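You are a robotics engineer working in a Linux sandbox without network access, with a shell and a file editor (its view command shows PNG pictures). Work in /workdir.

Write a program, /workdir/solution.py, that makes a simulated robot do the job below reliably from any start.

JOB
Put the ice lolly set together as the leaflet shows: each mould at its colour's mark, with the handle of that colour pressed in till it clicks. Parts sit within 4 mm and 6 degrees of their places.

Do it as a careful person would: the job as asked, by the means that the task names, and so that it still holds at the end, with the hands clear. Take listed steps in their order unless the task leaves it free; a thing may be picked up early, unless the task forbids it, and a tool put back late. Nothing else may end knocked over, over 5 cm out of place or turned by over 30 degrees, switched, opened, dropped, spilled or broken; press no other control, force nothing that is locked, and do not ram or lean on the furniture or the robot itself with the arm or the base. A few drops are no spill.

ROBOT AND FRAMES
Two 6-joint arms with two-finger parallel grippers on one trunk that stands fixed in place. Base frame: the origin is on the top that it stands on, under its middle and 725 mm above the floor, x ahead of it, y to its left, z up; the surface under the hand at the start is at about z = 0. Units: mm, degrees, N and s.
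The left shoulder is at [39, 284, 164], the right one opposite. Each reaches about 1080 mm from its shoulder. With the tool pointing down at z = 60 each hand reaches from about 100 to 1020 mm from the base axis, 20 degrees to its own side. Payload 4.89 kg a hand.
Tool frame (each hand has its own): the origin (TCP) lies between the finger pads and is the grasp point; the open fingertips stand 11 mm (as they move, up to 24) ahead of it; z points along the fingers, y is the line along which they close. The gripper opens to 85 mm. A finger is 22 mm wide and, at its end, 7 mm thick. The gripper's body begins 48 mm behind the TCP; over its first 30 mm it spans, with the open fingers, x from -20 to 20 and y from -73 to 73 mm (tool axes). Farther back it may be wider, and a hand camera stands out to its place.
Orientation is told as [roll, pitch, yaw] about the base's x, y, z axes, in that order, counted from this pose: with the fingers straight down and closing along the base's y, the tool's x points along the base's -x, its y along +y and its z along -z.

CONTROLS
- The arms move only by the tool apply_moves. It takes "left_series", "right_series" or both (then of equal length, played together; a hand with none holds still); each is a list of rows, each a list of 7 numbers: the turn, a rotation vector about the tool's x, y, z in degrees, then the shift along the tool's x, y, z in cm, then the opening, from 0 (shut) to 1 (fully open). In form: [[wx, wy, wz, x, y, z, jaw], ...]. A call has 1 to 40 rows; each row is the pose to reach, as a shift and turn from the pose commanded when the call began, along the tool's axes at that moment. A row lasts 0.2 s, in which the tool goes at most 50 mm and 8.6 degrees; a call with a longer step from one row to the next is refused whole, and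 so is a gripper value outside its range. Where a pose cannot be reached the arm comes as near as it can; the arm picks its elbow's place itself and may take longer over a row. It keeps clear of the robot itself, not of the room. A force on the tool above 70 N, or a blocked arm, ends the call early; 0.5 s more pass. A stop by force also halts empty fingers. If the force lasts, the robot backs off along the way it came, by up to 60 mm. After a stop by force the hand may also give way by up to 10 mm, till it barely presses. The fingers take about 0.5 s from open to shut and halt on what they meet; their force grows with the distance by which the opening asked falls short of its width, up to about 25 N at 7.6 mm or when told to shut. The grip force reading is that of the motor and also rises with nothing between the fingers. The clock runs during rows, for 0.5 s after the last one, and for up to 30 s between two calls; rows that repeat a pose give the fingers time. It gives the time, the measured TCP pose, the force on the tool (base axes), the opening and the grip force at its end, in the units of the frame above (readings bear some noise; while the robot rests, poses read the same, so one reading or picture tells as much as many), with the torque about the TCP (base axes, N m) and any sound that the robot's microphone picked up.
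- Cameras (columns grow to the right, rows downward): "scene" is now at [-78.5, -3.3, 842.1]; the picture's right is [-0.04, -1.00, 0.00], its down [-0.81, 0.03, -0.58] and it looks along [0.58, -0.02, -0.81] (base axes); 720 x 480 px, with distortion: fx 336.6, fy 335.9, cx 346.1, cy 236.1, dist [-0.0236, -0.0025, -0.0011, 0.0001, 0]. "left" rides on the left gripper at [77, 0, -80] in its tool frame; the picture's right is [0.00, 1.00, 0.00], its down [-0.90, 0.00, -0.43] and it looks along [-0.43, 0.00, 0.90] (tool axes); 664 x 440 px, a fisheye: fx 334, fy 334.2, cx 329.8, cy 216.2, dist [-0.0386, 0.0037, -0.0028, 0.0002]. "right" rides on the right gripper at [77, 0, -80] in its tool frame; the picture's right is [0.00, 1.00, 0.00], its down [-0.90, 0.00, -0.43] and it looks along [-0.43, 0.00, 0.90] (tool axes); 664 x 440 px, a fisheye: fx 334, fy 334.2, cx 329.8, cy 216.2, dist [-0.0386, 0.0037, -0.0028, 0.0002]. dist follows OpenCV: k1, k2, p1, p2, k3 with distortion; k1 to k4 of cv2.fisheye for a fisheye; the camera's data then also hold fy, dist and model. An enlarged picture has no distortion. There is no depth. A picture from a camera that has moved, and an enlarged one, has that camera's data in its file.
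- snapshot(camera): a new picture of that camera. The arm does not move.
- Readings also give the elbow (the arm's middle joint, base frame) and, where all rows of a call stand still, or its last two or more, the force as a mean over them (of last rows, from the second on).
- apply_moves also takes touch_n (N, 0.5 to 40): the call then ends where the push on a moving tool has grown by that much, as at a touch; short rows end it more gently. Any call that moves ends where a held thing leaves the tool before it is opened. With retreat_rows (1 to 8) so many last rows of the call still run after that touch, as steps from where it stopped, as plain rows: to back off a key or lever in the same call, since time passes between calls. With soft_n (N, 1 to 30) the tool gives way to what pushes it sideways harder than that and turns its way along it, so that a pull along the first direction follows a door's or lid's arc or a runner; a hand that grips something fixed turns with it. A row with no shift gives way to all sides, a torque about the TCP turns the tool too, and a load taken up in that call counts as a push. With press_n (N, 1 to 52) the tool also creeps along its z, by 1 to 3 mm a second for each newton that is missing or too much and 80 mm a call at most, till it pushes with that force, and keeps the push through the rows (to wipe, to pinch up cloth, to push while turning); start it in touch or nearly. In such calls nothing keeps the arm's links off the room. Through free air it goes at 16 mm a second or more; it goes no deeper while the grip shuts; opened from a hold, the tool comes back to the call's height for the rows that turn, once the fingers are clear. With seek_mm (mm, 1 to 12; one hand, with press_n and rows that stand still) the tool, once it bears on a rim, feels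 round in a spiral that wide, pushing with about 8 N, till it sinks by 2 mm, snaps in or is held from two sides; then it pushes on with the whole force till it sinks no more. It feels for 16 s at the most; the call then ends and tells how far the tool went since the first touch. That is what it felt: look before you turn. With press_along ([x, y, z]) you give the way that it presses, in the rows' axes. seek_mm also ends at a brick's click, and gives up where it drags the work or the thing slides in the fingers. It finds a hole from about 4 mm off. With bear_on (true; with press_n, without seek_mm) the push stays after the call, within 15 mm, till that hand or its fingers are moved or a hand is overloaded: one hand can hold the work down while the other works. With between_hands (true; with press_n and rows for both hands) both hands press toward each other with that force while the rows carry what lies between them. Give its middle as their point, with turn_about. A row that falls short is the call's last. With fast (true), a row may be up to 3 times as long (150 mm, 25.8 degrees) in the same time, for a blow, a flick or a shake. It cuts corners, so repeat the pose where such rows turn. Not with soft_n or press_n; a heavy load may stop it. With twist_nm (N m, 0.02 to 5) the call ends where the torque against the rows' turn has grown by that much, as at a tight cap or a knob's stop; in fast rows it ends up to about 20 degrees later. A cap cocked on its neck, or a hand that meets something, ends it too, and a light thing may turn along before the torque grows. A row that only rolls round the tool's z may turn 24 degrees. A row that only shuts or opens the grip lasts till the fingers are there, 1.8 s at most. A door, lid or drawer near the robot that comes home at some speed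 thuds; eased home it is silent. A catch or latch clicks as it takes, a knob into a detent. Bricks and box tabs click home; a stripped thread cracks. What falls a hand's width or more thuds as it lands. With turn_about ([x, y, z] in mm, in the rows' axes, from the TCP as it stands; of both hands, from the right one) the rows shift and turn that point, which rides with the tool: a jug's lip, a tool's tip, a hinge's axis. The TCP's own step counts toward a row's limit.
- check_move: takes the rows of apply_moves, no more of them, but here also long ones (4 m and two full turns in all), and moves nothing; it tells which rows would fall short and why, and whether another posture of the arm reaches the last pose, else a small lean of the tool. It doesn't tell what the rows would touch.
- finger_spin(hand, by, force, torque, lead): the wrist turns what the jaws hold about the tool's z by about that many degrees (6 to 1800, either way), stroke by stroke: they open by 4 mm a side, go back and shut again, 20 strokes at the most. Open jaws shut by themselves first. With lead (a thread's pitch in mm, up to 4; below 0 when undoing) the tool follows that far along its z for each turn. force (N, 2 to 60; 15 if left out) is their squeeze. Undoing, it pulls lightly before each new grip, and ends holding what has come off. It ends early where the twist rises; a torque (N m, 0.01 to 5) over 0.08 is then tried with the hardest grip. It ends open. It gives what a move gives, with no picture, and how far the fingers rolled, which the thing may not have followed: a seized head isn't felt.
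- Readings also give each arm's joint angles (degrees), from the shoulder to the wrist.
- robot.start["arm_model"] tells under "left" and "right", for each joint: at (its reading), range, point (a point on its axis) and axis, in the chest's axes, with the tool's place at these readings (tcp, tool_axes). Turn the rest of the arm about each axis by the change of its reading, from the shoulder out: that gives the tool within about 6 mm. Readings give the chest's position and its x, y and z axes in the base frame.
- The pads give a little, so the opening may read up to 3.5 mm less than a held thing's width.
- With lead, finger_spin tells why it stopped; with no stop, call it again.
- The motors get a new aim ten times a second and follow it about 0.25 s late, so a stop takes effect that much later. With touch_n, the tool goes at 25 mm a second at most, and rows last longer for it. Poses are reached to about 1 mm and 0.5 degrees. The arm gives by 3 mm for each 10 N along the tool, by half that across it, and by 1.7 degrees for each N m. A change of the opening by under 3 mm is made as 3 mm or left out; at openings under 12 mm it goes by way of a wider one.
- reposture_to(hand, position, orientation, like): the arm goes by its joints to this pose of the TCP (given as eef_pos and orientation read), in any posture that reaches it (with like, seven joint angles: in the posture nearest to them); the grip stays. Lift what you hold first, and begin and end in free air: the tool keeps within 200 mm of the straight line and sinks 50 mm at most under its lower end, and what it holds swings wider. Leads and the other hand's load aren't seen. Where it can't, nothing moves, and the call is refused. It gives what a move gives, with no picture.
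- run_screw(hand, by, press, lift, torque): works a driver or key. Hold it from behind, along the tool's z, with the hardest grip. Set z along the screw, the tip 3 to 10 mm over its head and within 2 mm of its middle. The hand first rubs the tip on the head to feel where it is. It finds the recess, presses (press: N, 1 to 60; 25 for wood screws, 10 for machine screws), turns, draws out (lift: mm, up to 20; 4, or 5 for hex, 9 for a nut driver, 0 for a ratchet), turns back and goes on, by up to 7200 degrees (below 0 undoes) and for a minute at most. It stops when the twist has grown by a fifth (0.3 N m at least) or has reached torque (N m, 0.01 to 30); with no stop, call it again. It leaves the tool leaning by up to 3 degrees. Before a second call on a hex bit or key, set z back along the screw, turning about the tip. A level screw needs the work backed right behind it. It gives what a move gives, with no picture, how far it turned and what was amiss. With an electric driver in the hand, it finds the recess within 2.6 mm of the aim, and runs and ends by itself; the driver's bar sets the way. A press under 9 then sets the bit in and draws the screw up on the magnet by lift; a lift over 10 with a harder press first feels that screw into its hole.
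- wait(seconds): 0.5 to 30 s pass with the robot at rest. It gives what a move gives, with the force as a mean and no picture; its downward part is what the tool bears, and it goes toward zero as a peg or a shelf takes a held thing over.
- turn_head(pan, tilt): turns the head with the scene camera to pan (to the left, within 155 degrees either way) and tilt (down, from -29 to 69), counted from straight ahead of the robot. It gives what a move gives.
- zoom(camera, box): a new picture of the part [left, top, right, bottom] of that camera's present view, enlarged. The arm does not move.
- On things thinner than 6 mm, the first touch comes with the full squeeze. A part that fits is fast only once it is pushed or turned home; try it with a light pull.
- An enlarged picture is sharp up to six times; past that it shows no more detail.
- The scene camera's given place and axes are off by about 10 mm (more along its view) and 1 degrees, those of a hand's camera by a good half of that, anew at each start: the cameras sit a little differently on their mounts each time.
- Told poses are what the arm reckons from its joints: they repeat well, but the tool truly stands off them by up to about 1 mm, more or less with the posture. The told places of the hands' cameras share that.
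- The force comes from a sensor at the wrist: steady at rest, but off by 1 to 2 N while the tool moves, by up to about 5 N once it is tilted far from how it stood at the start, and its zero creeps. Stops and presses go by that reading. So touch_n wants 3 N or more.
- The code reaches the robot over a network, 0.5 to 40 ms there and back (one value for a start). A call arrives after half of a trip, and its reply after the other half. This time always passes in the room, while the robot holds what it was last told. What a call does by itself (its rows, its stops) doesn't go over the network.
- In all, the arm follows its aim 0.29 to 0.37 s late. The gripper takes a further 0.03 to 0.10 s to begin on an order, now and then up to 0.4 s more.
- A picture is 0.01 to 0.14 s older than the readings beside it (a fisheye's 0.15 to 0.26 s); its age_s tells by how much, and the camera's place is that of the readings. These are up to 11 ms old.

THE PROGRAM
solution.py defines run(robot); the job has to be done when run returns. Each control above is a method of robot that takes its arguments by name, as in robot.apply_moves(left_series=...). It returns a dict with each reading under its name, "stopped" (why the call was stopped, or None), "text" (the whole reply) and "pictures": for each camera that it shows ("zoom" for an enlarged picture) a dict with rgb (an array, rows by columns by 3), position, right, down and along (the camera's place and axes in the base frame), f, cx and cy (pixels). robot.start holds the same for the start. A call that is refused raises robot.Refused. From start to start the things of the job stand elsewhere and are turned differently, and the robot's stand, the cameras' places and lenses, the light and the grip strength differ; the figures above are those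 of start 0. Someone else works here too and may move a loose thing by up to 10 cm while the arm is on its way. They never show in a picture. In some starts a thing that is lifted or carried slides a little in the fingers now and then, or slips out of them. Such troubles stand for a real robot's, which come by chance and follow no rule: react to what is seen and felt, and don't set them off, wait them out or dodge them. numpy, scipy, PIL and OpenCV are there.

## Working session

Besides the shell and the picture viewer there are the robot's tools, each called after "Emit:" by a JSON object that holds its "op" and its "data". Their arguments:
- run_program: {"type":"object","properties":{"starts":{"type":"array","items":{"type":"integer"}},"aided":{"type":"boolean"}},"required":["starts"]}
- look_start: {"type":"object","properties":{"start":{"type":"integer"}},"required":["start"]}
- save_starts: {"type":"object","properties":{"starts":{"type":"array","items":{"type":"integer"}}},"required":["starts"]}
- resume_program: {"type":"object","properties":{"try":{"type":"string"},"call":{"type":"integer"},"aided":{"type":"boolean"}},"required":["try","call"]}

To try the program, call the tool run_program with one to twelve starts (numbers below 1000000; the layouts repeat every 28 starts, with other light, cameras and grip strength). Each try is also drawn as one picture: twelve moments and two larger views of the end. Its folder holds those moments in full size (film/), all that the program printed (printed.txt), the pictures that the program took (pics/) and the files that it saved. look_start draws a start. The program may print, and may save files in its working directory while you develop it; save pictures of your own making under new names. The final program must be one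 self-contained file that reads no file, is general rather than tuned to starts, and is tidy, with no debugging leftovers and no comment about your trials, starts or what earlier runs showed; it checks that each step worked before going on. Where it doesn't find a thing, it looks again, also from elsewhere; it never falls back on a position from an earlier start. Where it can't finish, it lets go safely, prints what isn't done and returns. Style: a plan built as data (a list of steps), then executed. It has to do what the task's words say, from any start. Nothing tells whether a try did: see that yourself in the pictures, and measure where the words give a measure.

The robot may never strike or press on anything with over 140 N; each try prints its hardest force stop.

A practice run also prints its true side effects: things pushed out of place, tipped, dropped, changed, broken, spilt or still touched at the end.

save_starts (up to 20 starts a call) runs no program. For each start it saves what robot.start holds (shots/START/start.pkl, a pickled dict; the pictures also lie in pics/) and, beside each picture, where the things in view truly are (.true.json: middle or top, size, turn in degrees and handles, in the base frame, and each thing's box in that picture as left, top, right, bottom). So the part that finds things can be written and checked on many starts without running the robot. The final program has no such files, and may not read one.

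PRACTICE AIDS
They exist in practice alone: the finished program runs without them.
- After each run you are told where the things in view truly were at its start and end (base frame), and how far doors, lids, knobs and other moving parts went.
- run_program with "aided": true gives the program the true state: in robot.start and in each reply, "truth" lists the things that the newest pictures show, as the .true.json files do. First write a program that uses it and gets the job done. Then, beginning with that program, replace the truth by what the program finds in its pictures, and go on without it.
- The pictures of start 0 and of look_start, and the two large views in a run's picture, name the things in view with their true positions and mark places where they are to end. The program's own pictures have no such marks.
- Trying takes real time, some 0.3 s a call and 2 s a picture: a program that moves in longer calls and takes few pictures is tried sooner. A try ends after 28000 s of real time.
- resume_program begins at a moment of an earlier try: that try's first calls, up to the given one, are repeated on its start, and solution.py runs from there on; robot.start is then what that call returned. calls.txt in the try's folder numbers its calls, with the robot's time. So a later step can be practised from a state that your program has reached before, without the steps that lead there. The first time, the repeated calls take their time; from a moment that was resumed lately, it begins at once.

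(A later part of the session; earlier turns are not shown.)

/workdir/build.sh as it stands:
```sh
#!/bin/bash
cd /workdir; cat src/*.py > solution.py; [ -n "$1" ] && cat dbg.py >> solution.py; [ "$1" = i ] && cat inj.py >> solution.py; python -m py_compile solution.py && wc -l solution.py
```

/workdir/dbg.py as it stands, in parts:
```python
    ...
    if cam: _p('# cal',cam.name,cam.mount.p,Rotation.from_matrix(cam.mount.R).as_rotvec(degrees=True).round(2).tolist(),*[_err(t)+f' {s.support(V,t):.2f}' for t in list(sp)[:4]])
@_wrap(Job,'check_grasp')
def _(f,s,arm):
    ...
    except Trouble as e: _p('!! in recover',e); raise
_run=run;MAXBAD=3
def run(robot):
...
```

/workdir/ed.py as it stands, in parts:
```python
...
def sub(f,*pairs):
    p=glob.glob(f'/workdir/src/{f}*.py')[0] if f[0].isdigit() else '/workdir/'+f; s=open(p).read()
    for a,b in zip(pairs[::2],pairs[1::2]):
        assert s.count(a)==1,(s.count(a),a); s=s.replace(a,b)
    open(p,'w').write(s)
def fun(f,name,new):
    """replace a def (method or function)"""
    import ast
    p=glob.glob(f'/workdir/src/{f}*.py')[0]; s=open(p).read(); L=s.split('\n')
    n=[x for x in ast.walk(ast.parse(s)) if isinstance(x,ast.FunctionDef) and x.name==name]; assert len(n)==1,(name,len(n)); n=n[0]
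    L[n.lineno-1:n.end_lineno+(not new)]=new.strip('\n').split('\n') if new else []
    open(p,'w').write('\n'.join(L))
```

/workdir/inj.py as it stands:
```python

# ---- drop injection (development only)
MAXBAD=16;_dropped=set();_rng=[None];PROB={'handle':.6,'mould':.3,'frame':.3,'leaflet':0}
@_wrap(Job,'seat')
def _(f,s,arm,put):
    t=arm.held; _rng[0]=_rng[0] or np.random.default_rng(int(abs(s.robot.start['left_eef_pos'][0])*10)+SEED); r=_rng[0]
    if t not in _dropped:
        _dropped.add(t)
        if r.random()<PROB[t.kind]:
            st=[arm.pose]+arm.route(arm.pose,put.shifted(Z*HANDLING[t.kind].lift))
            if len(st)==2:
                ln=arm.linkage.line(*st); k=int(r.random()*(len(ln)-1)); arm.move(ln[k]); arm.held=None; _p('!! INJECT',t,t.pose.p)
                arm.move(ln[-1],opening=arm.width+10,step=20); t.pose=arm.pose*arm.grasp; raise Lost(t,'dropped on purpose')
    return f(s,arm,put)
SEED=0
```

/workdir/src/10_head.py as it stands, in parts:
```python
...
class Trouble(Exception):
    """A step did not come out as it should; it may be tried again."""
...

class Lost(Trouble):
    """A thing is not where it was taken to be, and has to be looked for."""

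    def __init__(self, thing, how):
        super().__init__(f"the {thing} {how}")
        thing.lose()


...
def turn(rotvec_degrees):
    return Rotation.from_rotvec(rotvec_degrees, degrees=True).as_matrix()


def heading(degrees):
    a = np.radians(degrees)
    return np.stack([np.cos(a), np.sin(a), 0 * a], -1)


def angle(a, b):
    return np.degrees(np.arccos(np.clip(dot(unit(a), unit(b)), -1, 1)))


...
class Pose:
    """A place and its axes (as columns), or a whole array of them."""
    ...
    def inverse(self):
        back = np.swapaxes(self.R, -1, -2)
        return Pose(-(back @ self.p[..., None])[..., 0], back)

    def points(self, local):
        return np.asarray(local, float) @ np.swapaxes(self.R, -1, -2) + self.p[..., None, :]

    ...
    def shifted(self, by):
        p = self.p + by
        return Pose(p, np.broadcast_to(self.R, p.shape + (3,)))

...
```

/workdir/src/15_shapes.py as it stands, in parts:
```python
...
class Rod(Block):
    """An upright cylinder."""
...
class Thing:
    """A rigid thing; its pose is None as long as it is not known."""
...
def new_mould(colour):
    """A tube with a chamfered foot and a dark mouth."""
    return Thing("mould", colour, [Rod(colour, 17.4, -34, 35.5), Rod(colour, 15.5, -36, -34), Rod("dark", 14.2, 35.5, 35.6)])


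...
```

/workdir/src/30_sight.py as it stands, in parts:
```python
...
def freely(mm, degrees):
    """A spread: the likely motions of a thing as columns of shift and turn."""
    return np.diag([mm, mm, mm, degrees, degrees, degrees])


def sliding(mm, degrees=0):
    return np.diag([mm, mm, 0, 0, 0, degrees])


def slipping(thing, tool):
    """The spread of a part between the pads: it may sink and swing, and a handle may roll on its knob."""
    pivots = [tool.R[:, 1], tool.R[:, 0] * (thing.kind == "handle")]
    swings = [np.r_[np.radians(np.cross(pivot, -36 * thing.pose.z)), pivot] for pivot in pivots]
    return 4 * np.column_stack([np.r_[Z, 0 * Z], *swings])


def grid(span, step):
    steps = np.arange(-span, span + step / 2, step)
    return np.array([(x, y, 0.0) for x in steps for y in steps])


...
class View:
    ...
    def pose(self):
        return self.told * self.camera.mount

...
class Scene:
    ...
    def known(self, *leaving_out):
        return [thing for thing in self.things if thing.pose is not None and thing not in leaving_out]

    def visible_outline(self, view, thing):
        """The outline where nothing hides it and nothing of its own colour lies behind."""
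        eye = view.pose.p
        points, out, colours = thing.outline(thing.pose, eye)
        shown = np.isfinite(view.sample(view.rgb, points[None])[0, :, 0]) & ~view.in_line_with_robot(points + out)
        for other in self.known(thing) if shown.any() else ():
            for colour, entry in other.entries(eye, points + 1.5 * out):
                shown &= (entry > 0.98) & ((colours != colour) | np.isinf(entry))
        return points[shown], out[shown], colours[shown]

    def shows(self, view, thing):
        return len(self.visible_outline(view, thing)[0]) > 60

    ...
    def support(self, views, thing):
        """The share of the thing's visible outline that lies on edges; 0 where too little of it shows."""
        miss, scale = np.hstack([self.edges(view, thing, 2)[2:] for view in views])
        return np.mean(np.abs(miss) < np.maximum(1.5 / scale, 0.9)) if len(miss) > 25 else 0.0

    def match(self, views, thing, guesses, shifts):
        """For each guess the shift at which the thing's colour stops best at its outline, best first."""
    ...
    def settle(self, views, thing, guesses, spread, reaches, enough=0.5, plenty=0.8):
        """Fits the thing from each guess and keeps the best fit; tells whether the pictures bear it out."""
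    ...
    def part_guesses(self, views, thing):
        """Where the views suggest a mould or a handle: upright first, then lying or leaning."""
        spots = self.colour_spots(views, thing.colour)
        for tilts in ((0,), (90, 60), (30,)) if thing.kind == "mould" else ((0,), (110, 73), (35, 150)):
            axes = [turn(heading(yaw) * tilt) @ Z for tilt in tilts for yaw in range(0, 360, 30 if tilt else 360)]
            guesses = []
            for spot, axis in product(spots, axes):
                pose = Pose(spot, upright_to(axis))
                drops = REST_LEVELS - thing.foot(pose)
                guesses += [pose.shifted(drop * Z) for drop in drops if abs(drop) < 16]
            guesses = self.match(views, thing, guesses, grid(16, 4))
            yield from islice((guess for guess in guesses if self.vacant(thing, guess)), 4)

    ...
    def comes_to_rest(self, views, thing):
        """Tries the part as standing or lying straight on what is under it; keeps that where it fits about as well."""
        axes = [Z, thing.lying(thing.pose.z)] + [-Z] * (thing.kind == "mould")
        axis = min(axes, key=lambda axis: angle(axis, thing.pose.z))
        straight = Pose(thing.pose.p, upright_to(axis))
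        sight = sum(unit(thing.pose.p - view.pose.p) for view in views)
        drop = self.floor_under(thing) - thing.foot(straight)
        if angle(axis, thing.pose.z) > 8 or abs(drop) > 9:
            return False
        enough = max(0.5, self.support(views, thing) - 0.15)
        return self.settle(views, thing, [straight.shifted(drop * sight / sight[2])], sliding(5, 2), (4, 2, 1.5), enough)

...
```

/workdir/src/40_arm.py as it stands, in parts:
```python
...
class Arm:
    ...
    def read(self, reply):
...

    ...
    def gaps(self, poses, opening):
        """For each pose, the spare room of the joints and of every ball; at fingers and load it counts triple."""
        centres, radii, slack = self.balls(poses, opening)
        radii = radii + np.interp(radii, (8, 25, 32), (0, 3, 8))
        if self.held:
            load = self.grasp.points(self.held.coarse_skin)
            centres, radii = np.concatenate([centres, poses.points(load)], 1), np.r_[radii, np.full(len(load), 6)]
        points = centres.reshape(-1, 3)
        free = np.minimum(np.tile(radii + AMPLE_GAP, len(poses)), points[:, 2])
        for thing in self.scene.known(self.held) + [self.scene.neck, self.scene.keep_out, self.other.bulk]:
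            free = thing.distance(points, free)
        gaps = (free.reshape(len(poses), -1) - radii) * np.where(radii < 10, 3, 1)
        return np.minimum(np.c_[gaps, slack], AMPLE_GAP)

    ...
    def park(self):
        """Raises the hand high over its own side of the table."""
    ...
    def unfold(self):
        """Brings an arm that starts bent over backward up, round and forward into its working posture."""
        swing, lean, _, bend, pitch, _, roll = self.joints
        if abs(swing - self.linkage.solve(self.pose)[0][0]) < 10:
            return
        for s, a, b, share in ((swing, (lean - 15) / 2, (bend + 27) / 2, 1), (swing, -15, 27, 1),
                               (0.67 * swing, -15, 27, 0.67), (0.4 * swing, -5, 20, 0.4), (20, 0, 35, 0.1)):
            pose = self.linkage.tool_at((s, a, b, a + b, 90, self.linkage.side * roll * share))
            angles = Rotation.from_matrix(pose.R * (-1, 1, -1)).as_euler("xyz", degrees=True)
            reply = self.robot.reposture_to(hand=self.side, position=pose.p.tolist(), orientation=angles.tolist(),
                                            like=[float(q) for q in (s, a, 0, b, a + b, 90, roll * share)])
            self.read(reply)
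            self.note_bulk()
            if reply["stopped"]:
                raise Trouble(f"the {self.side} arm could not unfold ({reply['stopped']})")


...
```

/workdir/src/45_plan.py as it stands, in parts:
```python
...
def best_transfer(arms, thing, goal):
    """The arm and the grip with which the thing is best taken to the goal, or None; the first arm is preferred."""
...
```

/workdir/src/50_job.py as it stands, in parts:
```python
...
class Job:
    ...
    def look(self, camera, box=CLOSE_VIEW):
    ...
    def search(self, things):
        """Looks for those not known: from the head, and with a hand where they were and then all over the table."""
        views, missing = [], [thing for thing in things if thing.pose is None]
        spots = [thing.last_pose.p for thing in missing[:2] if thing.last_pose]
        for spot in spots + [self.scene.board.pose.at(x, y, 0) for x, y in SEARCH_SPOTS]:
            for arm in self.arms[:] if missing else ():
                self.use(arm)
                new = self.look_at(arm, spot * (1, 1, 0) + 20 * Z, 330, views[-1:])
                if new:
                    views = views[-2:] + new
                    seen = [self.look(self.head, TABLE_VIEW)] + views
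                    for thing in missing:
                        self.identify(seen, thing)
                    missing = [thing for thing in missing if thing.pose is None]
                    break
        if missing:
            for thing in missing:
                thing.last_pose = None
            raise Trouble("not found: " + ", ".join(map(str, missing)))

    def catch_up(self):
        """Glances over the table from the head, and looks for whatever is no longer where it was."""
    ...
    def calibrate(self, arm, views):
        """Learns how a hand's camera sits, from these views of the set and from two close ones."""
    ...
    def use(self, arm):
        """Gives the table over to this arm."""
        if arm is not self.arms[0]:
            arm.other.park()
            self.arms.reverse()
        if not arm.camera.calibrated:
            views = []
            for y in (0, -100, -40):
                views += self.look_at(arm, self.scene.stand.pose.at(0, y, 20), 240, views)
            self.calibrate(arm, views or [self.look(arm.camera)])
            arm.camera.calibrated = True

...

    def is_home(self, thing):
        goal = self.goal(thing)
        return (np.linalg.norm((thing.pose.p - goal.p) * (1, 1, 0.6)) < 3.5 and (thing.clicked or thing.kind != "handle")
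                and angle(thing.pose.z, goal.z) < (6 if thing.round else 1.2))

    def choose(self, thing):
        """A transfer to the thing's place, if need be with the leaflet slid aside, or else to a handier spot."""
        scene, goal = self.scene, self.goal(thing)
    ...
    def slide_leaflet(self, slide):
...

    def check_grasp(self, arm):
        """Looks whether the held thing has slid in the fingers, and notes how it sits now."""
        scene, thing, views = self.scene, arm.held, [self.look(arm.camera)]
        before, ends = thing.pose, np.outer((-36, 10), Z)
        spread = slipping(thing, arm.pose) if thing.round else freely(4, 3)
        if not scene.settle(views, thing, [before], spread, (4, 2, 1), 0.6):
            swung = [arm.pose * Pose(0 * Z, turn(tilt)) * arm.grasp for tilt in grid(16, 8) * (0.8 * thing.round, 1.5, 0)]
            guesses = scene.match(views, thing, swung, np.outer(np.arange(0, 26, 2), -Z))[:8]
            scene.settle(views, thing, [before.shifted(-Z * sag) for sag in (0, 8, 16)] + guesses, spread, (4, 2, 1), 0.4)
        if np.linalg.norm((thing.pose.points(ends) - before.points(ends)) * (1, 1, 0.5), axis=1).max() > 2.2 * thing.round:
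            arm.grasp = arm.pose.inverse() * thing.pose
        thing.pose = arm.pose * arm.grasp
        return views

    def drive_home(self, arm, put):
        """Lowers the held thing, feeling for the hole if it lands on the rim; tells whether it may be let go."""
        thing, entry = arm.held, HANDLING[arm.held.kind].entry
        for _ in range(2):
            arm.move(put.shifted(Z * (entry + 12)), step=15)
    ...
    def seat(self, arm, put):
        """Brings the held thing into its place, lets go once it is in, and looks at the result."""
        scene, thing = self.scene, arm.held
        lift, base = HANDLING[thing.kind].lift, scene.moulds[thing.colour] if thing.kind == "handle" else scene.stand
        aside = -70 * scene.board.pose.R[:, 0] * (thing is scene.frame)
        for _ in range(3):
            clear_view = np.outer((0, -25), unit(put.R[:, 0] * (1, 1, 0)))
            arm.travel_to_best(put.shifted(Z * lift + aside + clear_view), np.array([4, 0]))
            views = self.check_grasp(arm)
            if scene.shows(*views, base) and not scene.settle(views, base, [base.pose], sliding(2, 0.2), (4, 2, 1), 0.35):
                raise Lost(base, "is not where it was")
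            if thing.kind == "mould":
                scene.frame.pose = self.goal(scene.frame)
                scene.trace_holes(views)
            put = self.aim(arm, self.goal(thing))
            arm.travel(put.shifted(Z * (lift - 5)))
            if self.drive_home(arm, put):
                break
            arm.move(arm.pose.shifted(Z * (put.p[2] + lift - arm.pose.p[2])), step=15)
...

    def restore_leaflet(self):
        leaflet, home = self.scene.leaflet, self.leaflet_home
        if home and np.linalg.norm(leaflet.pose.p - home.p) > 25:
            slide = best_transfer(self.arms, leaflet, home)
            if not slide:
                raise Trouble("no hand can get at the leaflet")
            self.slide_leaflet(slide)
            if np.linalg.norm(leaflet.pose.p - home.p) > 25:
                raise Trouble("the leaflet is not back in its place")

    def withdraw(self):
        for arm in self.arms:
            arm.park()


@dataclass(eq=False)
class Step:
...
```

```bash
cd /workdir && cat > lint.py <<'E'
import ast,glob,re,collections
src=''.join(open(f).read() for f in sorted(glob.glob('src/*.py')))
T=ast.parse(src)
loads=collections.Counter(n.id for n in ast.walk(T) if isinstance(n,ast.Name) and isinstance(n.ctx,ast.Load))
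attrs=collections.Counter(n.attr for n in ast.walk(T) if isinstance(n,ast.Attribute) and isinstance(n.ctx,ast.Load))
for n in ast.walk(T):
    if isinstance(n,(ast.FunctionDef,ast.ClassDef)) and not n.name.startswith('__') and not loads[n.name] and not attrs[n.name]: print('unused def',n.name)
    if isinstance(n,(ast.Import,ast.ImportFrom)):
        for a in n.names:
            if not loads[a.asname or a.name]: print('unused import',a.name)
    if isinstance(n,ast.Attribute) and isinstance(n.ctx,ast.Store) and not attrs[n.attr]: print('unused attr',n.attr)
    if isinstance(n,ast.Name) and isinstance(n.ctx,ast.Store) and not loads[n.id] and not attrs[n.id] and n.id!='_': print('unused name',n.id,n.lineno)
    if isinstance(n,ast.FunctionDef):
        l={m.id for m in ast.walk(n) if isinstance(m,ast.Name) and isinstance(m.ctx,ast.Load)}
        s={m.id for m in ast.walk(n) if isinstance(m,ast.Name) and isinstance(m.ctx,ast.Store)}|{a.arg for a in n.args.args}
        if s-l-{'_','self'}: print('unused local',n.name,s-l-{'_','self'})
for i,l in enumerate(src.split('\n')):
    if len(l)>120: print('long',i+1,len(l),l.strip()[:70])
E
python lint.py; cat ed.py
```

```text
unused def run
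unused local unfold {'pitch'}
long 318 125 return Thing("mould", colour, [Rod(colour, 17.4, -34, 35.5), Rod(colou
long 723 121 return self.settle(views, thing, [straight.shifted(drop * sight / sigh
long 1297 121 return (np.linalg.norm((thing.pose.p - goal.p) * (1, 1, 0.6)) < 3.5 an
long 1376 122 swung = [arm.pose * Pose(0 * Z, turn(tilt)) * arm.grasp for tilt in gr
long 1378 122 scene.settle(views, thing, [before.shifted(-Z * sag) for sag in (0, 8,
long 1379 123 if np.linalg.norm((thing.pose.points(ends) - before.points(ends)) * (1
long 1412 122 if scene.shows(*views, base) and not scene.settle(views, base, [base.p
import glob
def sub(f,*pairs):
    p=glob.glob(f'/workdir/src/{f}*.py')[0] if f[0].isdigit() else '/workdir/'+f; s=open(p).read()
    for a,b in zip(pairs[::2],pairs[1::2]):
        assert s.count(a)==1,(s.count(a),a); s=s.replace(a,b)
    open(p,'w').write(s)
def fun(f,name,new):
    """replace a def (method or function)"""
    import ast
    p=glob.glob(f'/workdir/src/{f}*.py')[0]; s=open(p).read(); L=s.split('\n')
    n=[x for x in ast.walk(ast.parse(s)) if isinstance(x,ast.FunctionDef) and x.name==name]; assert len(n)==1,(name,len(n)); n=n[0]
    L[n.lineno-1:n.end_lineno+(not new)]=new.strip('\n').split('\n') if new else []
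    open(p,'w').write('\n'.join(L))
```

```bash
cd /workdir && cp -r src src_022 && python - <<'E'
from ed import *
sub('15','''    return Thing("mould", colour, [Rod(colour, 17.4, -34, 35.5), Rod(colour, 15.5, -36, -34), Rod("dark", 14.2, 35.5, 35.6)])''',
'''    solids = [Rod(colour, 17.4, -34, 35.5), Rod(colour, 15.5, -36, -34), Rod("dark", 14.2, 35.5, 35.6)]
    return Thing("mould", colour, solids)''')
sub('30','''        enough = max(0.5, self.support(views, thing) - 0.15)
        return self.settle(views, thing, [straight.shifted(drop * sight / sight[2])], sliding(5, 2), (4, 2, 1.5), enough)''',
'''        resting, enough = straight.shifted(drop * sight / sight[2]), max(0.5, self.support(views, thing) - 0.15)
        return self.settle(views, thing, [resting], sliding(5, 2), (4, 2, 1.5), enough)''',
'''    def visible_outline(self, view, thing):''',
'''    def obstacles(self, held):
        return self.known(held) + [thing for thing in (self.neck, self.keep_out) if thing.pose]

    def visible_outline(self, view, thing):''',
'''((0,), (110, 73), (35, 150)):
            axes = [turn(heading(yaw) * tilt) @ Z for tilt in tilts for yaw in range(0, 360, 30 if tilt else 360)]''',
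'''((0,), (110, 73), (35, 150, 180)):
            axes = [turn(heading(yaw) * tilt) @ Z for tilt in tilts for yaw in range(0, 360, 30 if tilt % 180 else 360)]''')
sub('40','''self.scene.known(self.held) + [self.scene.neck, self.scene.keep_out, self.other.bulk]''','''self.scene.obstacles(self.held) + [self.other.bulk]''',
'swing, lean, _, bend, pitch, _, roll = self.joints','swing, lean, _, bend, _, _, roll = self.joints')
fun('50','is_home','''
    def is_home(self, thing):
        goal = self.goal(thing)
        near = np.linalg.norm((thing.pose.p - goal.p) * (1, 1, 0.6)) < 3.5
        straight = angle(thing.pose.z, goal.z) < (6 if thing.round else 1.2)
        return near and straight and (thing.clicked or thing.kind != "handle")
''')
fun('50','check_grasp','''
    def check_grasp(self, arm):
        """Looks whether the held thing has slid in the fingers, and notes how it sits now."""
        scene, thing, views = self.scene, arm.held, [self.look(arm.camera)]
        before, ends = thing.pose, np.outer((-36, 10), Z)
        spread = slipping(thing, arm.pose) if thing.round else freely(4, 3)
        if not scene.settle(views, thing, [before], spread, (4, 2, 1), 0.6):
            tilts = grid(16, 8) * (0.8 * thing.round, 1.5, 0)
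            swung = [arm.pose * Pose(0 * Z, turn(tilt)) * arm.grasp for tilt in tilts]
            guesses = [before.shifted(-Z * sag) for sag in (0, 8, 16)]
            guesses += scene.match(views, thing, swung, np.outer(np.arange(0, 26, 2), -Z))[:8]
            scene.settle(views, thing, guesses, spread, (4, 2, 1), 0.4)
        slide = np.linalg.norm((thing.pose.points(ends) - before.points(ends)) * (1, 1, 0.5), axis=1).max()
        if slide > 2.2 or not thing.round:
            arm.grasp = arm.pose.inverse() * thing.pose
        thing.pose = arm.pose * arm.grasp
        return views
''')
sub('50','''            if scene.shows(*views, base) and not scene.settle(views, base, [base.pose], sliding(2, 0.2), (4, 2, 1), 0.35):
                raise Lost(base, "is not where it was")''',
'''            hidden = not scene.shows(*views, base)
            if not (hidden or scene.settle(views, base, [base.pose], sliding(2, 0.2), (4, 2, 1), 0.35)):
                raise Lost(base, "is not where it was")''',
'''            for arm in self.arms[:] if missing else ():
                self.use(arm)''',
'''            for arm in [arm for arm in self.arms if missing and (arm.camera.calibrated or self.scene.stand.pose)]:
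                self.use(arm)''',
'''        arm.other.park()
        self.search(scene.parts)
''','''        arm.other.park()
        with suppress(NotFound):
            self.search(scene.parts)
''',
'''raise Trouble("not found: "''','''raise NotFound("not found: "''')
fun('50','restore_leaflet','''
    def restore_leaflet(self):
        """Slides the leaflet back if it had to make room."""
        leaflet, home = self.scene.leaflet, self.leaflet_home
        if home is None:
            return
        self.catch_up()
        if np.linalg.norm(leaflet.pose.p - home.p) > 25:
            slide = best_transfer(self.arms, leaflet, home)
            if not slide:
                raise Trouble("no hand can get at the leaflet")
            self.slide_leaflet(slide)
        if np.linalg.norm(leaflet.pose.p - home.p) > 25:
            raise Trouble("the leaflet is not back in its place")
        self.leaflet_home = None
''')
sub('10','''class Lost(Trouble):''','''class NotFound(Trouble):
    """A thing was looked for all over the table in vain."""


class Lost(Trouble):''')
E
python lint.py; sed -i 's/_run=run;MAXBAD=3/_run=run;MAXBAD=8/' dbg.py; ./build.sh d
```

```text
unused def run
1687 solution.py
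```

```bash
cd /workdir && python - <<'E'
from ed import *
sub('50','''        self.leaflet_home = None
''','',
'''            self.search(scene.parts)
        self.calibrate(arm, views)''','''            self.search(scene.parts)
        self.use(arm)
        self.calibrate(arm, views)''')
E
./build.sh d
```

```text
1687 solution.py
```

Emit:
{"op": "run_program", "data": {"starts": [1009,2024,3033,4046,5055,6065,7022,8034,9022,10006,11020,12030]}}

```text
start 1009: the program ran to its end; ended at 606 s after 330 calls; force stops 0; side effects: none; picture: runs/023_start1009/film.png
truly, at the start (base frame, mm): lolly frame middle [269.0, -71.0, 30.0], turned 135.0 degrees; red lolly mould middle [679.0, -313.0, 17.0], turned -136.0 degrees; orange lolly mould middle [590.0, -340.0, 36.0], turned 134.0 degrees; yellow lolly mould middle [477.0, -173.0, 48.0], turned 135.0 degrees; green lolly mould middle [424.0, -226.0, 48.0], turned 135.0 degrees; blue lolly mould middle [474.0, -276.0, 48.0], turned 135.0 degrees; purple lolly mould middle [527.0, -223.0, 48.0], turned 135.0 degrees; red lolly handle middle [187.0, 95.0, 64.0], turned 135.0 degrees; orange lolly handle middle [255.0, 255.0, 64.0], turned 135.0 degrees; yellow lolly handle middle [198.0, 198.0, 64.0], turned 135.0 degrees; green lolly handle middle [301.0, 209.0, 64.0], turned 135.0 degrees; blue lolly handle middle [141.0, 141.0, 64.0], turned 135.0 degrees; purple lolly handle middle [244.0, 152.0, 64.0], turned 135.0 degrees; lolly stand middle [414.0, 11.0, 39.0], turned 135.0 degrees; lolly board middle [389.0, -35.0, 33.0], turned 135.0 degrees; lolly leaflet middle [169.0, -243.0, 133.0], turned 134.0 degrees
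truly, at the end (base frame, mm): lolly frame middle [414.0, 10.0, 56.0], turned 135.0 degrees; red lolly mould middle [505.0, -82.0, 58.0], turned 120.0 degrees; orange lolly mould middle [469.0, -45.0, 58.0], turned 149.0 degrees; yellow lolly mould middle [432.0, -8.0, 58.0], turned 150.0 degrees; green lolly mould middle [395.0, 29.0, 58.0], turned 150.0 degrees; blue lolly mould middle [358.0, 66.0, 58.0], turned 150.0 degrees; purple lolly mould middle [322.0, 102.0, 58.0], turned 150.0 degrees; red lolly handle middle [505.0, -82.0, 86.0], turned 150.0 degrees; orange lolly handle middle [469.0, -45.0, 86.0], turned 105.0 degrees; yellow lolly handle middle [432.0, -8.0, 86.0], turned 135.0 degrees; green lolly handle middle [395.0, 29.0, 86.0], turned 120.0 degrees; blue lolly handle middle [358.0, 66.0, 86.0], turned 150.0 degrees; purple lolly handle middle [322.0, 102.0, 86.0], turned 135.0 degrees
green mould to its mark: the green mould slipped out of the fingers
The lolly set is put together.

start 2024: the program ran to its end; ended at 633 s after 327 calls; force stops 0; side effects: none; picture: runs/023_start2024/film.png
truly, at the start (base frame, mm): lolly frame middle [390.0, 10.0, 30.0], turned 90.0 degrees; red lolly mould middle [472.0, -458.0, 18.0], turned -5.0 degrees; orange lolly mould middle [415.0, -381.0, 48.0], turned -92.0 degrees; yellow lolly mould middle [465.0, -210.0, 48.0], turned 90.0 degrees; green lolly mould middle [390.0, -210.0, 48.0], turned 90.0 degrees; blue lolly mould middle [390.0, -280.0, 48.0], turned 90.0 degrees; purple lolly mould middle [465.0, -280.0, 48.0], turned 90.0 degrees; red lolly handle middle [450.0, 185.0, 64.0], turned 90.0 degrees; orange lolly handle middle [610.0, 250.0, 64.0], turned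 90.0 degrees; yellow lolly handle middle [530.0, 250.0, 64.0], turned 90.0 degrees; green lolly handle middle [610.0, 185.0, 64.0], turned 90.0 degrees; blue lolly handle middle [450.0, 250.0, 64.0], turned 90.0 degrees; purple lolly handle middle [530.0, 185.0, 64.0], turned 90.0 degrees; lolly stand middle [550.0, -35.0, 39.0], turned 90.0 degrees; lolly board middle [500.0, -50.0, 33.0], turned 90.0 degrees; lolly leaflet middle [210.0, -109.0, 133.0], turned 92.0 degrees
truly, at the end (base frame, mm): lolly frame middle [550.0, -34.0, 56.0], turned 90.0 degrees; red lolly mould middle [550.0, -164.0, 58.0], turned 106.0 degrees; orange lolly mould middle [550.0, -113.0, 58.0], turned -60.0 degrees; yellow lolly mould middle [549.0, -61.0, 58.0], turned 90.0 degrees; green lolly mould middle [551.0, -9.0, 58.0], turned 105.0 degrees; blue lolly mould middle [551.0, 44.0, 58.0], turned 90.0 degrees; purple lolly mould middle [549.0, 96.0, 58.0], turned 126.0 degrees; red lolly handle middle [550.0, -164.0, 86.0], turned 60.0 degrees; orange lolly handle middle [550.0, -113.0, 86.0], turned 60.0 degrees; yellow lolly handle middle [549.0, -61.0, 86.0], turned 60.0 degrees; green lolly handle middle [551.0, -9.0, 86.0], turned 75.0 degrees; blue lolly handle middle [551.0, 44.0, 86.0], turned 76.0 degrees; purple lolly handle middle [549.0, 96.0, 86.0], turned 76.0 degrees
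The lolly set is put together.

start 3033: the program ran to its end; ended at 613 s after 325 calls; force stops 0; side effects: none; picture: runs/023_start3033/film.png
truly, at the start (base frame, mm): lolly frame middle [390.0, -40.0, 30.0], turned 90.0 degrees; red lolly mould middle [526.0, -486.0, 18.0], turned 5.0 degrees; orange lolly mould middle [390.0, -400.0, 48.0], turned 90.0 degrees; yellow lolly mould middle [479.0, -219.0, 48.0], turned -18.0 degrees; green lolly mould middle [390.0, -260.0, 48.0], turned 90.0 degrees; blue lolly mould middle [390.0, -330.0, 48.0], turned 90.0 degrees; purple lolly mould middle [510.0, -315.0, 48.0], turned -107.0 degrees; red lolly handle middle [450.0, 135.0, 64.0], turned 90.0 degrees; orange lolly handle middle [610.0, 200.0, 64.0], turned 90.0 degrees; yellow lolly handle middle [530.0, 200.0, 64.0], turned 90.0 degrees; green lolly handle middle [610.0, 135.0, 64.0], turned 90.0 degrees; blue lolly handle middle [450.0, 200.0, 64.0], turned 90.0 degrees; purple lolly handle middle [530.0, 135.0, 64.0], turned 90.0 degrees; lolly stand middle [550.0, -85.0, 39.0], turned 90.0 degrees; lolly board middle [500.0, -100.0, 33.0], turned 90.0 degrees; lolly leaflet middle [168.0, -36.0, 133.0], turned 86.0 degrees
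truly, at the end (base frame, mm): lolly frame middle [551.0, -86.0, 56.0], turned 90.0 degrees; red lolly mould middle [552.0, -217.0, 58.0], turned 83.0 degrees; orange lolly mould middle [550.0, -163.0, 58.0], turned 120.0 degrees; yellow lolly mould middle [550.0, -111.0, 58.0], turned -3.0 degrees; green lolly mould middle [550.0, -60.0, 58.0], turned 120.0 degrees; blue lolly mould middle [550.0, -8.0, 58.0], turned 135.0 degrees; purple lolly mould middle [551.0, 44.0, 58.0], turned -76.0 degrees; red lolly handle middle [552.0, -217.0, 86.0], turned 74.0 degrees; orange lolly handle middle [550.0, -163.0, 86.0], turned 60.0 degrees; yellow lolly handle middle [550.0, -111.0, 86.0], turned 60.0 degrees; green lolly handle middle [550.0, -60.0, 86.0], turned 75.0 degrees; blue lolly handle middle [550.0, -8.0, 86.0], turned 75.0 degrees; purple lolly handle middle [551.0, 44.0, 86.0], turned 75.0 degrees
The lolly set is put together.

start 4046: the program ran to its end; ended at 646 s after 329 calls; force stops 0; side effects: none; picture: runs/023_start4046/film.png
truly, at the start (base frame, mm): lolly frame middle [390.0, 10.0, 30.0], turned 90.0 degrees; red lolly mould middle [443.0, -441.0, 17.0], turned 0.0 degrees; orange lolly mould middle [390.0, -350.0, 48.0], turned 90.0 degrees; yellow lolly mould middle [465.0, -210.0, 48.0], turned 90.0 degrees; green lolly mould middle [390.0, -210.0, 48.0], turned 90.0 degrees; blue lolly mould middle [390.0, -280.0, 48.0], turned 90.0 degrees; purple lolly mould middle [465.0, -280.0, 48.0], turned 90.0 degrees; red lolly handle middle [450.0, 185.0, 64.0], turned 90.0 degrees; orange lolly handle middle [610.0, 250.0, 64.0], turned 90.0 degrees; yellow lolly handle middle [530.0, 250.0, 64.0], turned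 90.0 degrees; green lolly handle middle [610.0, 185.0, 64.0], turned 90.0 degrees; blue lolly handle middle [450.0, 250.0, 64.0], turned 90.0 degrees; purple lolly handle middle [530.0, 185.0, 64.0], turned 90.0 degrees; lolly leaflet middle [168.0, -92.0, 133.0], turned 90.0 degrees; lolly stand middle [550.0, -35.0, 39.0], turned 90.0 degrees; lolly board middle [500.0, -50.0, 33.0], turned 90.0 degrees
truly, at the end (base frame, mm): lolly frame middle [550.0, -35.0, 56.0], turned 90.0 degrees; red lolly mould middle [551.0, -165.0, 58.0], turned 30.0 degrees; orange lolly mould middle [551.0, -113.0, 58.0], turned 120.0 degrees; yellow lolly mould middle [549.0, -62.0, 58.0], turned 105.0 degrees; green lolly mould middle [550.0, -10.0, 58.0], turned 106.0 degrees; blue lolly mould middle [549.0, 42.0, 58.0], turned 120.0 degrees; purple lolly mould middle [551.0, 96.0, 58.0], turned 119.0 degrees; red lolly handle middle [551.0, -165.0, 86.0], turned 61.0 degrees; orange lolly handle middle [551.0, -113.0, 86.0], turned 60.0 degrees; yellow lolly handle middle [549.0, -62.0, 86.0], turned 60.0 degrees; green lolly handle middle [550.0, -10.0, 86.0], turned 75.0 degrees; blue lolly handle middle [549.0, 42.0, 86.0], turned 75.0 degrees; purple lolly handle middle [551.0, 96.0, 86.0], turned 74.0 degrees
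The lolly set is put together.

start 5055: the program ran to its end; ended at 698 s after 348 calls; force stops 0; side effects: none; picture: runs/023_start5055/film.png
truly, at the start (base frame, mm): lolly frame middle [390.0, 10.0, 30.0], turned 90.0 degrees; red lolly mould middle [508.0, -462.0, 18.0], turned -175.0 degrees; orange lolly mould middle [390.0, -350.0, 48.0], turned 90.0 degrees; yellow lolly mould middle [465.0, -210.0, 48.0], turned 90.0 degrees; green lolly mould middle [390.0, -210.0, 48.0], turned 90.0 degrees; blue lolly mould middle [390.0, -280.0, 48.0], turned 90.0 degrees; purple lolly mould middle [465.0, -280.0, 48.0], turned 90.0 degrees; red lolly handle middle [450.0, 185.0, 64.0], turned 90.0 degrees; orange lolly handle middle [610.0, 250.0, 64.0], turned 90.0 degrees; yellow lolly handle middle [530.0, 250.0, 64.0], turned 90.0 degrees; green lolly handle middle [610.0, 185.0, 64.0], turned 90.0 degrees; blue lolly handle middle [450.0, 250.0, 64.0], turned 90.0 degrees; purple lolly handle middle [530.0, 185.0, 64.0], turned 90.0 degrees; lolly leaflet middle [182.0, -128.0, 133.0], turned 91.0 degrees; lolly board middle [500.0, -50.0, 33.0], turned 90.0 degrees; lolly stand middle [550.0, -35.0, 39.0], turned 90.0 degrees
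truly, at the end (base frame, mm): lolly frame middle [549.0, -34.0, 56.0], turned 90.0 degrees; red lolly mould middle [549.0, -164.0, 58.0], turned 5.0 degrees; orange lolly mould middle [548.0, -113.0, 58.0], turned 75.0 degrees; yellow lolly mould middle [550.0, -60.0, 58.0], turned 90.0 degrees; green lolly mould middle [550.0, -7.0, 58.0], turned 105.0 degrees; blue lolly mould middle [549.0, 45.0, 58.0], turned 90.0 degrees; purple lolly mould middle [548.0, 96.0, 58.0], turned 120.0 degrees; red lolly handle middle [549.0, -164.0, 86.0], turned 60.0 degrees; orange lolly handle middle [548.0, -113.0, 86.0], turned 90.0 degrees; yellow lolly handle middle [550.0, -60.0, 86.0], turned 75.0 degrees; green lolly handle middle [550.0, -7.0, 86.0], turned 75.0 degrees; blue lolly handle middle [549.0, 45.0, 86.0], turned 76.0 degrees; purple lolly handle middle [548.0, 96.0, 86.0], turned 91.0 degrees; lolly board middle [500.0, -50.0, 33.0], turned 90.0 degrees; lolly stand middle [550.0, -35.0, 39.0], turned 90.0 degrees; lolly leaflet middle [167.0, 79.0, 133.0], turned 89.0 degrees
red mould to its mark: no hand can get at the red mould
leaflet back from where the moulds needed it: no hand can get at the leaflet
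leaflet back from where the moulds needed it: no hand can get at the leaflet
leaflet back from where the moulds needed it: no hand can get at the leaflet
leaflet back from where the moulds needed it: no hand can get at the leaflet
leaflet back from where the moulds needed it: no hand can get at the leaflet
leaflet back from where the moulds needed it: no hand can get at the leaflet
leaflet back in its place: no hand can get at the leaflet
leaflet back in its place: no hand can get at the leaflet
ABORT

start 6065: the program ran to its end; ended at 591 s after 308 calls; force stops 0; side effects: none; picture: runs/023_start6065/film.png
truly, at the start (base frame, mm): lolly frame middle [269.0, -71.0, 30.0], turned 135.0 degrees; red lolly mould middle [655.0, -301.0, 36.0], turned 98.0 degrees; orange lolly mould middle [597.0, -410.0, 18.0], turned 48.0 degrees; yellow lolly mould middle [477.0, -173.0, 48.0], turned 135.0 degrees; green lolly mould middle [424.0, -226.0, 48.0], turned 135.0 degrees; blue lolly mould middle [474.0, -276.0, 48.0], turned 135.0 degrees; purple lolly mould middle [527.0, -223.0, 48.0], turned 135.0 degrees; red lolly handle middle [187.0, 95.0, 64.0], turned 135.0 degrees; orange lolly handle middle [255.0, 255.0, 64.0], turned 135.0 degrees; yellow lolly handle middle [198.0, 198.0, 64.0], turned 135.0 degrees; green lolly handle middle [301.0, 209.0, 64.0], turned 135.0 degrees; blue lolly handle middle [141.0, 141.0, 64.0], turned 135.0 degrees; purple lolly handle middle [244.0, 152.0, 64.0], turned 135.0 degrees; lolly stand middle [414.0, 11.0, 39.0], turned 135.0 degrees; lolly leaflet middle [218.0, -268.0, 133.0], turned 133.0 degrees; lolly board middle [389.0, -35.0, 33.0], turned 135.0 degrees
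truly, at the end (base frame, mm): lolly frame middle [414.0, 11.0, 56.0], turned 135.0 degrees; red lolly mould middle [505.0, -81.0, 58.0], turned 97.0 degrees; orange lolly mould middle [470.0, -44.0, 58.0], turned 74.0 degrees; yellow lolly mould middle [430.0, -8.0, 58.0], turned 149.0 degrees; green lolly mould middle [395.0, 29.0, 58.0], turned 150.0 degrees; blue lolly mould middle [358.0, 66.0, 58.0], turned 150.0 degrees; purple lolly mould middle [322.0, 103.0, 58.0], turned 151.0 degrees; red lolly handle middle [505.0, -81.0, 86.0], turned 150.0 degrees; orange lolly handle middle [470.0, -44.0, 86.0], turned 105.0 degrees; yellow lolly handle middle [430.0, -8.0, 86.0], turned 120.0 degrees; green lolly handle middle [395.0, 29.0, 86.0], turned 120.0 degrees; blue lolly handle middle [358.0, 66.0, 86.0], turned 150.0 degrees; purple lolly handle middle [322.0, 103.0, 86.0], turned 135.0 degrees
The lolly set is put together.

start 7022: the program ran to its end; ended at 652 s after 341 calls; force stops 0; side effects: none; picture: runs/023_start7022/film.png
truly, at the start (base frame, mm): lolly frame middle [390.0, 10.0, 30.0], turned 90.0 degrees; red lolly mould middle [480.0, -429.0, 36.0], turned -131.0 degrees; orange lolly mould middle [446.0, -435.0, 17.0], turned -177.0 degrees; yellow lolly mould middle [465.0, -210.0, 48.0], turned 90.0 degrees; green lolly mould middle [390.0, -210.0, 48.0], turned 90.0 degrees; blue lolly mould middle [390.0, -280.0, 48.0], turned 90.0 degrees; purple lolly mould middle [465.0, -280.0, 48.0], turned 90.0 degrees; red lolly handle middle [450.0, 185.0, 64.0], turned 90.0 degrees; orange lolly handle middle [610.0, 250.0, 64.0], turned 90.0 degrees; yellow lolly handle middle [530.0, 250.0, 64.0],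 turned 90.0 degrees; green lolly handle middle [610.0, 185.0, 64.0], turned 90.0 degrees; blue lolly handle middle [450.0, 250.0, 64.0], turned 90.0 degrees; purple lolly handle middle [530.0, 185.0, 64.0], turned 90.0 degrees; lolly board middle [500.0, -50.0, 33.0], turned 90.0 degrees; lolly stand middle [550.0, -35.0, 39.0], turned 90.0 degrees
truly, at the end (base frame, mm): lolly frame middle [549.0, -35.0, 56.0], turned 90.0 degrees; red lolly mould middle [549.0, -164.0, 58.0], turned -117.0 degrees; orange lolly mould middle [550.0, -112.0, 58.0], turned 149.0 degrees; yellow lolly mould middle [548.0, -59.0, 58.0], turned 105.0 degrees; green lolly mould middle [548.0, -9.0, 58.0], turned 105.0 degrees; blue lolly mould middle [549.0, 43.0, 58.0], turned 120.0 degrees; purple lolly mould middle [548.0, 95.0, 58.0], turned 135.0 degrees; red lolly handle middle [549.0, -164.0, 86.0], turned 59.0 degrees; orange lolly handle middle [550.0, -112.0, 86.0], turned 58.0 degrees; yellow lolly handle middle [548.0, -59.0, 86.0], turned 60.0 degrees; green lolly handle middle [548.0, -9.0, 86.0], turned 75.0 degrees; blue lolly handle middle [549.0, 43.0, 86.0], turned 75.0 degrees; purple lolly handle middle [548.0, 95.0, 86.0], turned 75.0 degrees
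The lolly set is put together.

start 8034: the program ran to its end; ended at 42 s after 38 calls; force stops 0; side effects: none; picture: runs/023_start8034/film.png
truly, at the start (base frame, mm): lolly frame middle [390.0, -90.0, 30.0], turned 90.0 degrees; red lolly mould middle [480.0, -513.0, 36.0], turned -37.0 degrees; orange lolly mould middle [353.0, -530.0, 18.0], turned 0.0 degrees; yellow lolly mould middle [465.0, -310.0, 48.0], turned 90.0 degrees; green lolly mould middle [390.0, -310.0, 48.0], turned 90.0 degrees; blue lolly mould middle [390.0, -380.0, 48.0], turned 90.0 degrees; purple lolly mould middle [465.0, -380.0, 48.0], turned 90.0 degrees; red lolly handle middle [450.0, 85.0, 64.0], turned 90.0 degrees; orange lolly handle middle [610.0, 150.0, 64.0], turned 90.0 degrees; yellow lolly handle middle [530.0, 150.0, 64.0], turned 90.0 degrees; green lolly handle middle [610.0, 85.0, 64.0], turned 90.0 degrees; blue lolly handle middle [450.0, 150.0, 64.0], turned 90.0 degrees; purple lolly handle middle [530.0, 85.0, 64.0], turned 90.0 degrees; lolly leaflet middle [198.0, -118.0, 133.0], turned 81.0 degrees; lolly board middle [500.0, -150.0, 33.0], turned 90.0 degrees; lolly stand middle [550.0, -135.0, 39.0], turned 90.0 degrees
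truly, at the end (base frame, mm): lolly frame middle [390.0, -90.0, 30.0], turned 90.0 degrees; red lolly mould middle [480.0, -513.0, 36.0], turned -37.0 degrees; orange lolly mould middle [353.0, -530.0, 18.0], turned 0.0 degrees; yellow lolly mould middle [465.0, -310.0, 48.0], turned 90.0 degrees; green lolly mould middle [390.0, -310.0, 48.0], turned 90.0 degrees; blue lolly mould middle [390.0, -380.0, 48.0], turned 90.0 degrees; purple lolly mould middle [465.0, -380.0, 48.0], turned 90.0 degrees; red lolly handle middle [450.0, 85.0, 64.0], turned 90.0 degrees; orange lolly handle middle [610.0, 150.0, 64.0], turned 90.0 degrees; yellow lolly handle middle [530.0, 150.0, 64.0], turned 90.0 degrees; green lolly handle middle [610.0, 85.0, 64.0], turned 90.0 degrees; blue lolly handle middle [450.0, 150.0, 64.0], turned 90.0 degrees; purple lolly handle middle [530.0, 85.0, 64.0], turned 90.0 degrees
find the parts and read the marks: the board is not to be seen
find the parts and read the marks: the board is not to be seen
find the parts and read the marks: the board is not to be seen
find the parts and read the marks: the board is not to be seen
find the parts and read the marks: the board is not to be seen
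find the parts and read the marks: the board is not to be seen
Not done: find the parts and read the marks; frame onto the stand's pins; red mould to its mark; orange mould to its mark; yellow mould to its mark; green mould to its mark; blue mould to its mark; purple mould to its mark; leaflet back from where the moulds needed it; red handle clicked in; orange handle clicked in; yellow handle clicked in; green handle clicked in; blue handle clicked in; purple handle clicked in; look the set over

start 9022: the program ran to its end; ended at 596 s after 316 calls; force stops 0; side effects: none; picture: runs/023_start9022/film.png
truly, at the start (base frame, mm): lolly frame middle [390.0, -140.0, 30.0], turned 90.0 degrees; red lolly mould middle [504.0, -495.0, 48.0], turned -46.0 degrees; orange lolly mould middle [372.0, -536.0, 48.0], turned 10.0 degrees; yellow lolly mould middle [465.0, -360.0, 48.0], turned 90.0 degrees; green lolly mould middle [390.0, -360.0, 48.0], turned 90.0 degrees; blue lolly mould middle [390.0, -430.0, 48.0], turned 90.0 degrees; purple lolly mould middle [465.0, -430.0, 48.0], turned 90.0 degrees; red lolly handle middle [450.0, 35.0, 64.0], turned 90.0 degrees; orange lolly handle middle [610.0, 100.0, 64.0], turned 90.0 degrees; yellow lolly handle middle [530.0, 100.0, 64.0], turned 90.0 degrees; green lolly handle middle [610.0, 35.0, 64.0], turned 90.0 degrees; blue lolly handle middle [450.0, 100.0, 64.0], turned 90.0 degrees; purple lolly handle middle [530.0, 35.0, 64.0], turned 90.0 degrees; lolly leaflet middle [197.0, -115.0, 133.0], turned 88.0 degrees; lolly board middle [500.0, -200.0, 33.0], turned 90.0 degrees; lolly stand middle [550.0, -185.0, 39.0], turned 90.0 degrees
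truly, at the end (base frame, mm): lolly frame middle [550.0, -184.0, 56.0], turned 90.0 degrees; red lolly mould middle [551.0, -314.0, 58.0], turned -15.0 degrees; orange lolly mould middle [551.0, -263.0, 58.0], turned 100.0 degrees; yellow lolly mould middle [550.0, -210.0, 58.0], turned 105.0 degrees; green lolly mould middle [551.0, -158.0, 58.0], turned 120.0 degrees; blue lolly mould middle [550.0, -107.0, 58.0], turned 135.0 degrees; purple lolly mould middle [550.0, -53.0, 58.0], turned 135.0 degrees; red lolly handle middle [551.0, -314.0, 86.0], turned 75.0 degrees; orange lolly handle middle [551.0, -263.0, 86.0], turned 60.0 degrees; yellow lolly handle middle [550.0, -210.0, 86.0], turned 75.0 degrees; green lolly handle middle [551.0, -158.0, 86.0], turned 76.0 degrees; blue lolly handle middle [550.0, -107.0, 86.0], turned 75.0 degrees; purple lolly handle middle [550.0, -53.0, 86.0], turned 91.0 degrees
The lolly set is put together.

start 10006: the program ran to its end; ended at 592 s after 312 calls; force stops 0; side effects: none; picture: runs/023_start10006/film.png
truly, at the start (base frame, mm): lolly frame middle [390.0, -90.0, 30.0], turned 90.0 degrees; red lolly mould middle [513.0, -485.0, 48.0], turned 142.0 degrees; orange lolly mould middle [430.0, -541.0, 36.0], turned 93.0 degrees; yellow lolly mould middle [465.0, -310.0, 48.0], turned 90.0 degrees; green lolly mould middle [390.0, -310.0, 48.0], turned 90.0 degrees; blue lolly mould middle [390.0, -380.0, 48.0], turned 90.0 degrees; purple lolly mould middle [465.0, -380.0, 48.0], turned 90.0 degrees; red lolly handle middle [450.0, 85.0, 64.0], turned 90.0 degrees; orange lolly handle middle [610.0, 150.0, 64.0], turned 90.0 degrees; yellow lolly handle middle [530.0, 150.0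, 64.0], turned 90.0 degrees; green lolly handle middle [610.0, 85.0, 64.0], turned 90.0 degrees; blue lolly handle middle [450.0, 150.0, 64.0], turned 90.0 degrees; purple lolly handle middle [530.0, 85.0, 64.0], turned 90.0 degrees; lolly stand middle [550.0, -135.0, 39.0], turned 90.0 degrees; lolly board middle [500.0, -150.0, 33.0], turned 90.0 degrees; lolly leaflet middle [229.0, -141.0, 133.0], turned 89.0 degrees
truly, at the end (base frame, mm): lolly frame middle [550.0, -135.0, 56.0], turned 90.0 degrees; red lolly mould middle [551.0, -266.0, 58.0], turned -168.0 degrees; orange lolly mould middle [550.0, -214.0, 58.0], turned 152.0 degrees; yellow lolly mould middle [551.0, -161.0, 58.0], turned 120.0 degrees; green lolly mould middle [550.0, -109.0, 58.0], turned 120.0 degrees; blue lolly mould middle [550.0, -56.0, 58.0], turned 135.0 degrees; purple lolly mould middle [551.0, -5.0, 58.0], turned 142.0 degrees; red lolly handle middle [551.0, -266.0, 86.0], turned 75.0 degrees; orange lolly handle middle [550.0, -214.0, 86.0], turned 60.0 degrees; yellow lolly handle middle [551.0, -161.0, 86.0], turned 60.0 degrees; green lolly handle middle [550.0, -109.0, 86.0], turned 75.0 degrees; blue lolly handle middle [550.0, -56.0, 86.0], turned 75.0 degrees; purple lolly handle middle [551.0, -5.0, 86.0], turned 91.0 degrees
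The lolly set is put together.

start 11020: the program ran to its end; ended at 518 s after 287 calls; force stops 0; side effects: none; picture: runs/023_start11020/film.png
truly, at the start (base frame, mm): lolly frame middle [390.0, -40.0, 30.0], turned 90.0 degrees; red lolly mould middle [427.0, -462.0, 36.0], turned -2.0 degrees; orange lolly mould middle [390.0, -400.0, 48.0], turned 90.0 degrees; yellow lolly mould middle [465.0, -260.0, 48.0], turned 90.0 degrees; green lolly mould middle [390.0, -260.0, 48.0], turned 90.0 degrees; blue lolly mould middle [390.0, -330.0, 48.0], turned 90.0 degrees; purple lolly mould middle [465.0, -330.0, 48.0], turned 90.0 degrees; red lolly handle middle [450.0, 135.0, 64.0], turned 90.0 degrees; orange lolly handle middle [610.0, 200.0, 64.0], turned 90.0 degrees; yellow lolly handle middle [530.0, 200.0, 64.0], turned 90.0 degrees; green lolly handle middle [610.0, 135.0, 64.0], turned 90.0 degrees; blue lolly handle middle [450.0, 200.0, 64.0], turned 90.0 degrees; purple lolly handle middle [530.0, 135.0, 64.0], turned 90.0 degrees; lolly board middle [500.0, -100.0, 33.0], turned 90.0 degrees; lolly stand middle [550.0, -85.0, 39.0], turned 90.0 degrees
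truly, at the end (base frame, mm): lolly frame middle [551.0, -84.0, 56.0], turned 90.0 degrees; red lolly mould middle [551.0, -214.0, 58.0], turned 12.0 degrees; orange lolly mould middle [551.0, -163.0, 58.0], turned 105.0 degrees; yellow lolly mould middle [550.0, -111.0, 58.0], turned 90.0 degrees; green lolly mould middle [550.0, -57.0, 58.0], turned 105.0 degrees; blue lolly mould middle [551.0, -7.0, 58.0], turned 91.0 degrees; purple lolly mould middle [550.0, 45.0, 58.0], turned 150.0 degrees; red lolly handle middle [551.0, -214.0, 86.0], turned 59.0 degrees; orange lolly handle middle [551.0, -163.0, 86.0], turned 60.0 degrees; yellow lolly handle middle [550.0, -111.0, 86.0], turned 60.0 degrees; green lolly handle middle [550.0, -57.0, 86.0], turned 75.0 degrees; blue lolly handle middle [551.0, -7.0, 86.0], turned 75.0 degrees; purple lolly handle middle [550.0, 45.0, 86.0], turned 75.0 degrees
The lolly set is put together.

start 12030: the program ran to its end; ended at 497 s after 276 calls; force stops 0; side effects: none; picture: runs/023_start12030/film.png
truly, at the start (base frame, mm): lolly frame middle [269.0, -71.0, 30.0], turned 135.0 degrees; red lolly mould middle [663.0, -303.0, 36.0], turned -136.0 degrees; orange lolly mould middle [588.0, -345.0, 36.0], turned 161.0 degrees; yellow lolly mould middle [477.0, -173.0, 48.0], turned 135.0 degrees; green lolly mould middle [424.0, -226.0, 48.0], turned 135.0 degrees; blue lolly mould middle [490.0, -239.0, 48.0], turned -26.0 degrees; purple lolly mould middle [551.0, -190.0, 48.0], turned -140.0 degrees; red lolly handle middle [187.0, 95.0, 64.0], turned 135.0 degrees; orange lolly handle middle [255.0, 255.0, 64.0], turned 135.0 degrees; yellow lolly handle middle [198.0, 198.0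, 64.0], turned 135.0 degrees; green lolly handle middle [301.0, 209.0, 64.0], turned 135.0 degrees; blue lolly handle middle [141.0, 141.0, 64.0], turned 135.0 degrees; purple lolly handle middle [244.0, 152.0, 64.0], turned 135.0 degrees; lolly leaflet middle [241.0, -267.0, 133.0], turned 137.0 degrees; lolly stand middle [414.0, 11.0, 39.0], turned 135.0 degrees; lolly board middle [389.0, -35.0, 33.0], turned 135.0 degrees
truly, at the end (base frame, mm): lolly frame middle [413.0, 9.0, 56.0], turned 135.0 degrees; red lolly mould middle [504.0, -83.0, 58.0], turned -137.0 degrees; orange lolly mould middle [469.0, -47.0, 58.0], turned 177.0 degrees; yellow lolly mould middle [430.0, -10.0, 58.0], turned 150.0 degrees; green lolly mould middle [395.0, 29.0, 58.0], turned 150.0 degrees; blue lolly mould middle [358.0, 65.0, 58.0], turned -12.0 degrees; purple lolly mould middle [322.0, 102.0, 58.0], turned -125.0 degrees; red lolly handle middle [504.0, -83.0, 86.0], turned 150.0 degrees; orange lolly handle middle [469.0, -47.0, 86.0], turned 106.0 degrees; yellow lolly handle middle [430.0, -10.0, 86.0], turned 120.0 degrees; green lolly handle middle [395.0, 29.0, 86.0], turned 120.0 degrees; blue lolly handle middle [358.0, 65.0, 86.0], turned 150.0 degrees; purple lolly handle middle [322.0, 102.0, 86.0], turned 134.0 degrees
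The lolly set is put together.
```

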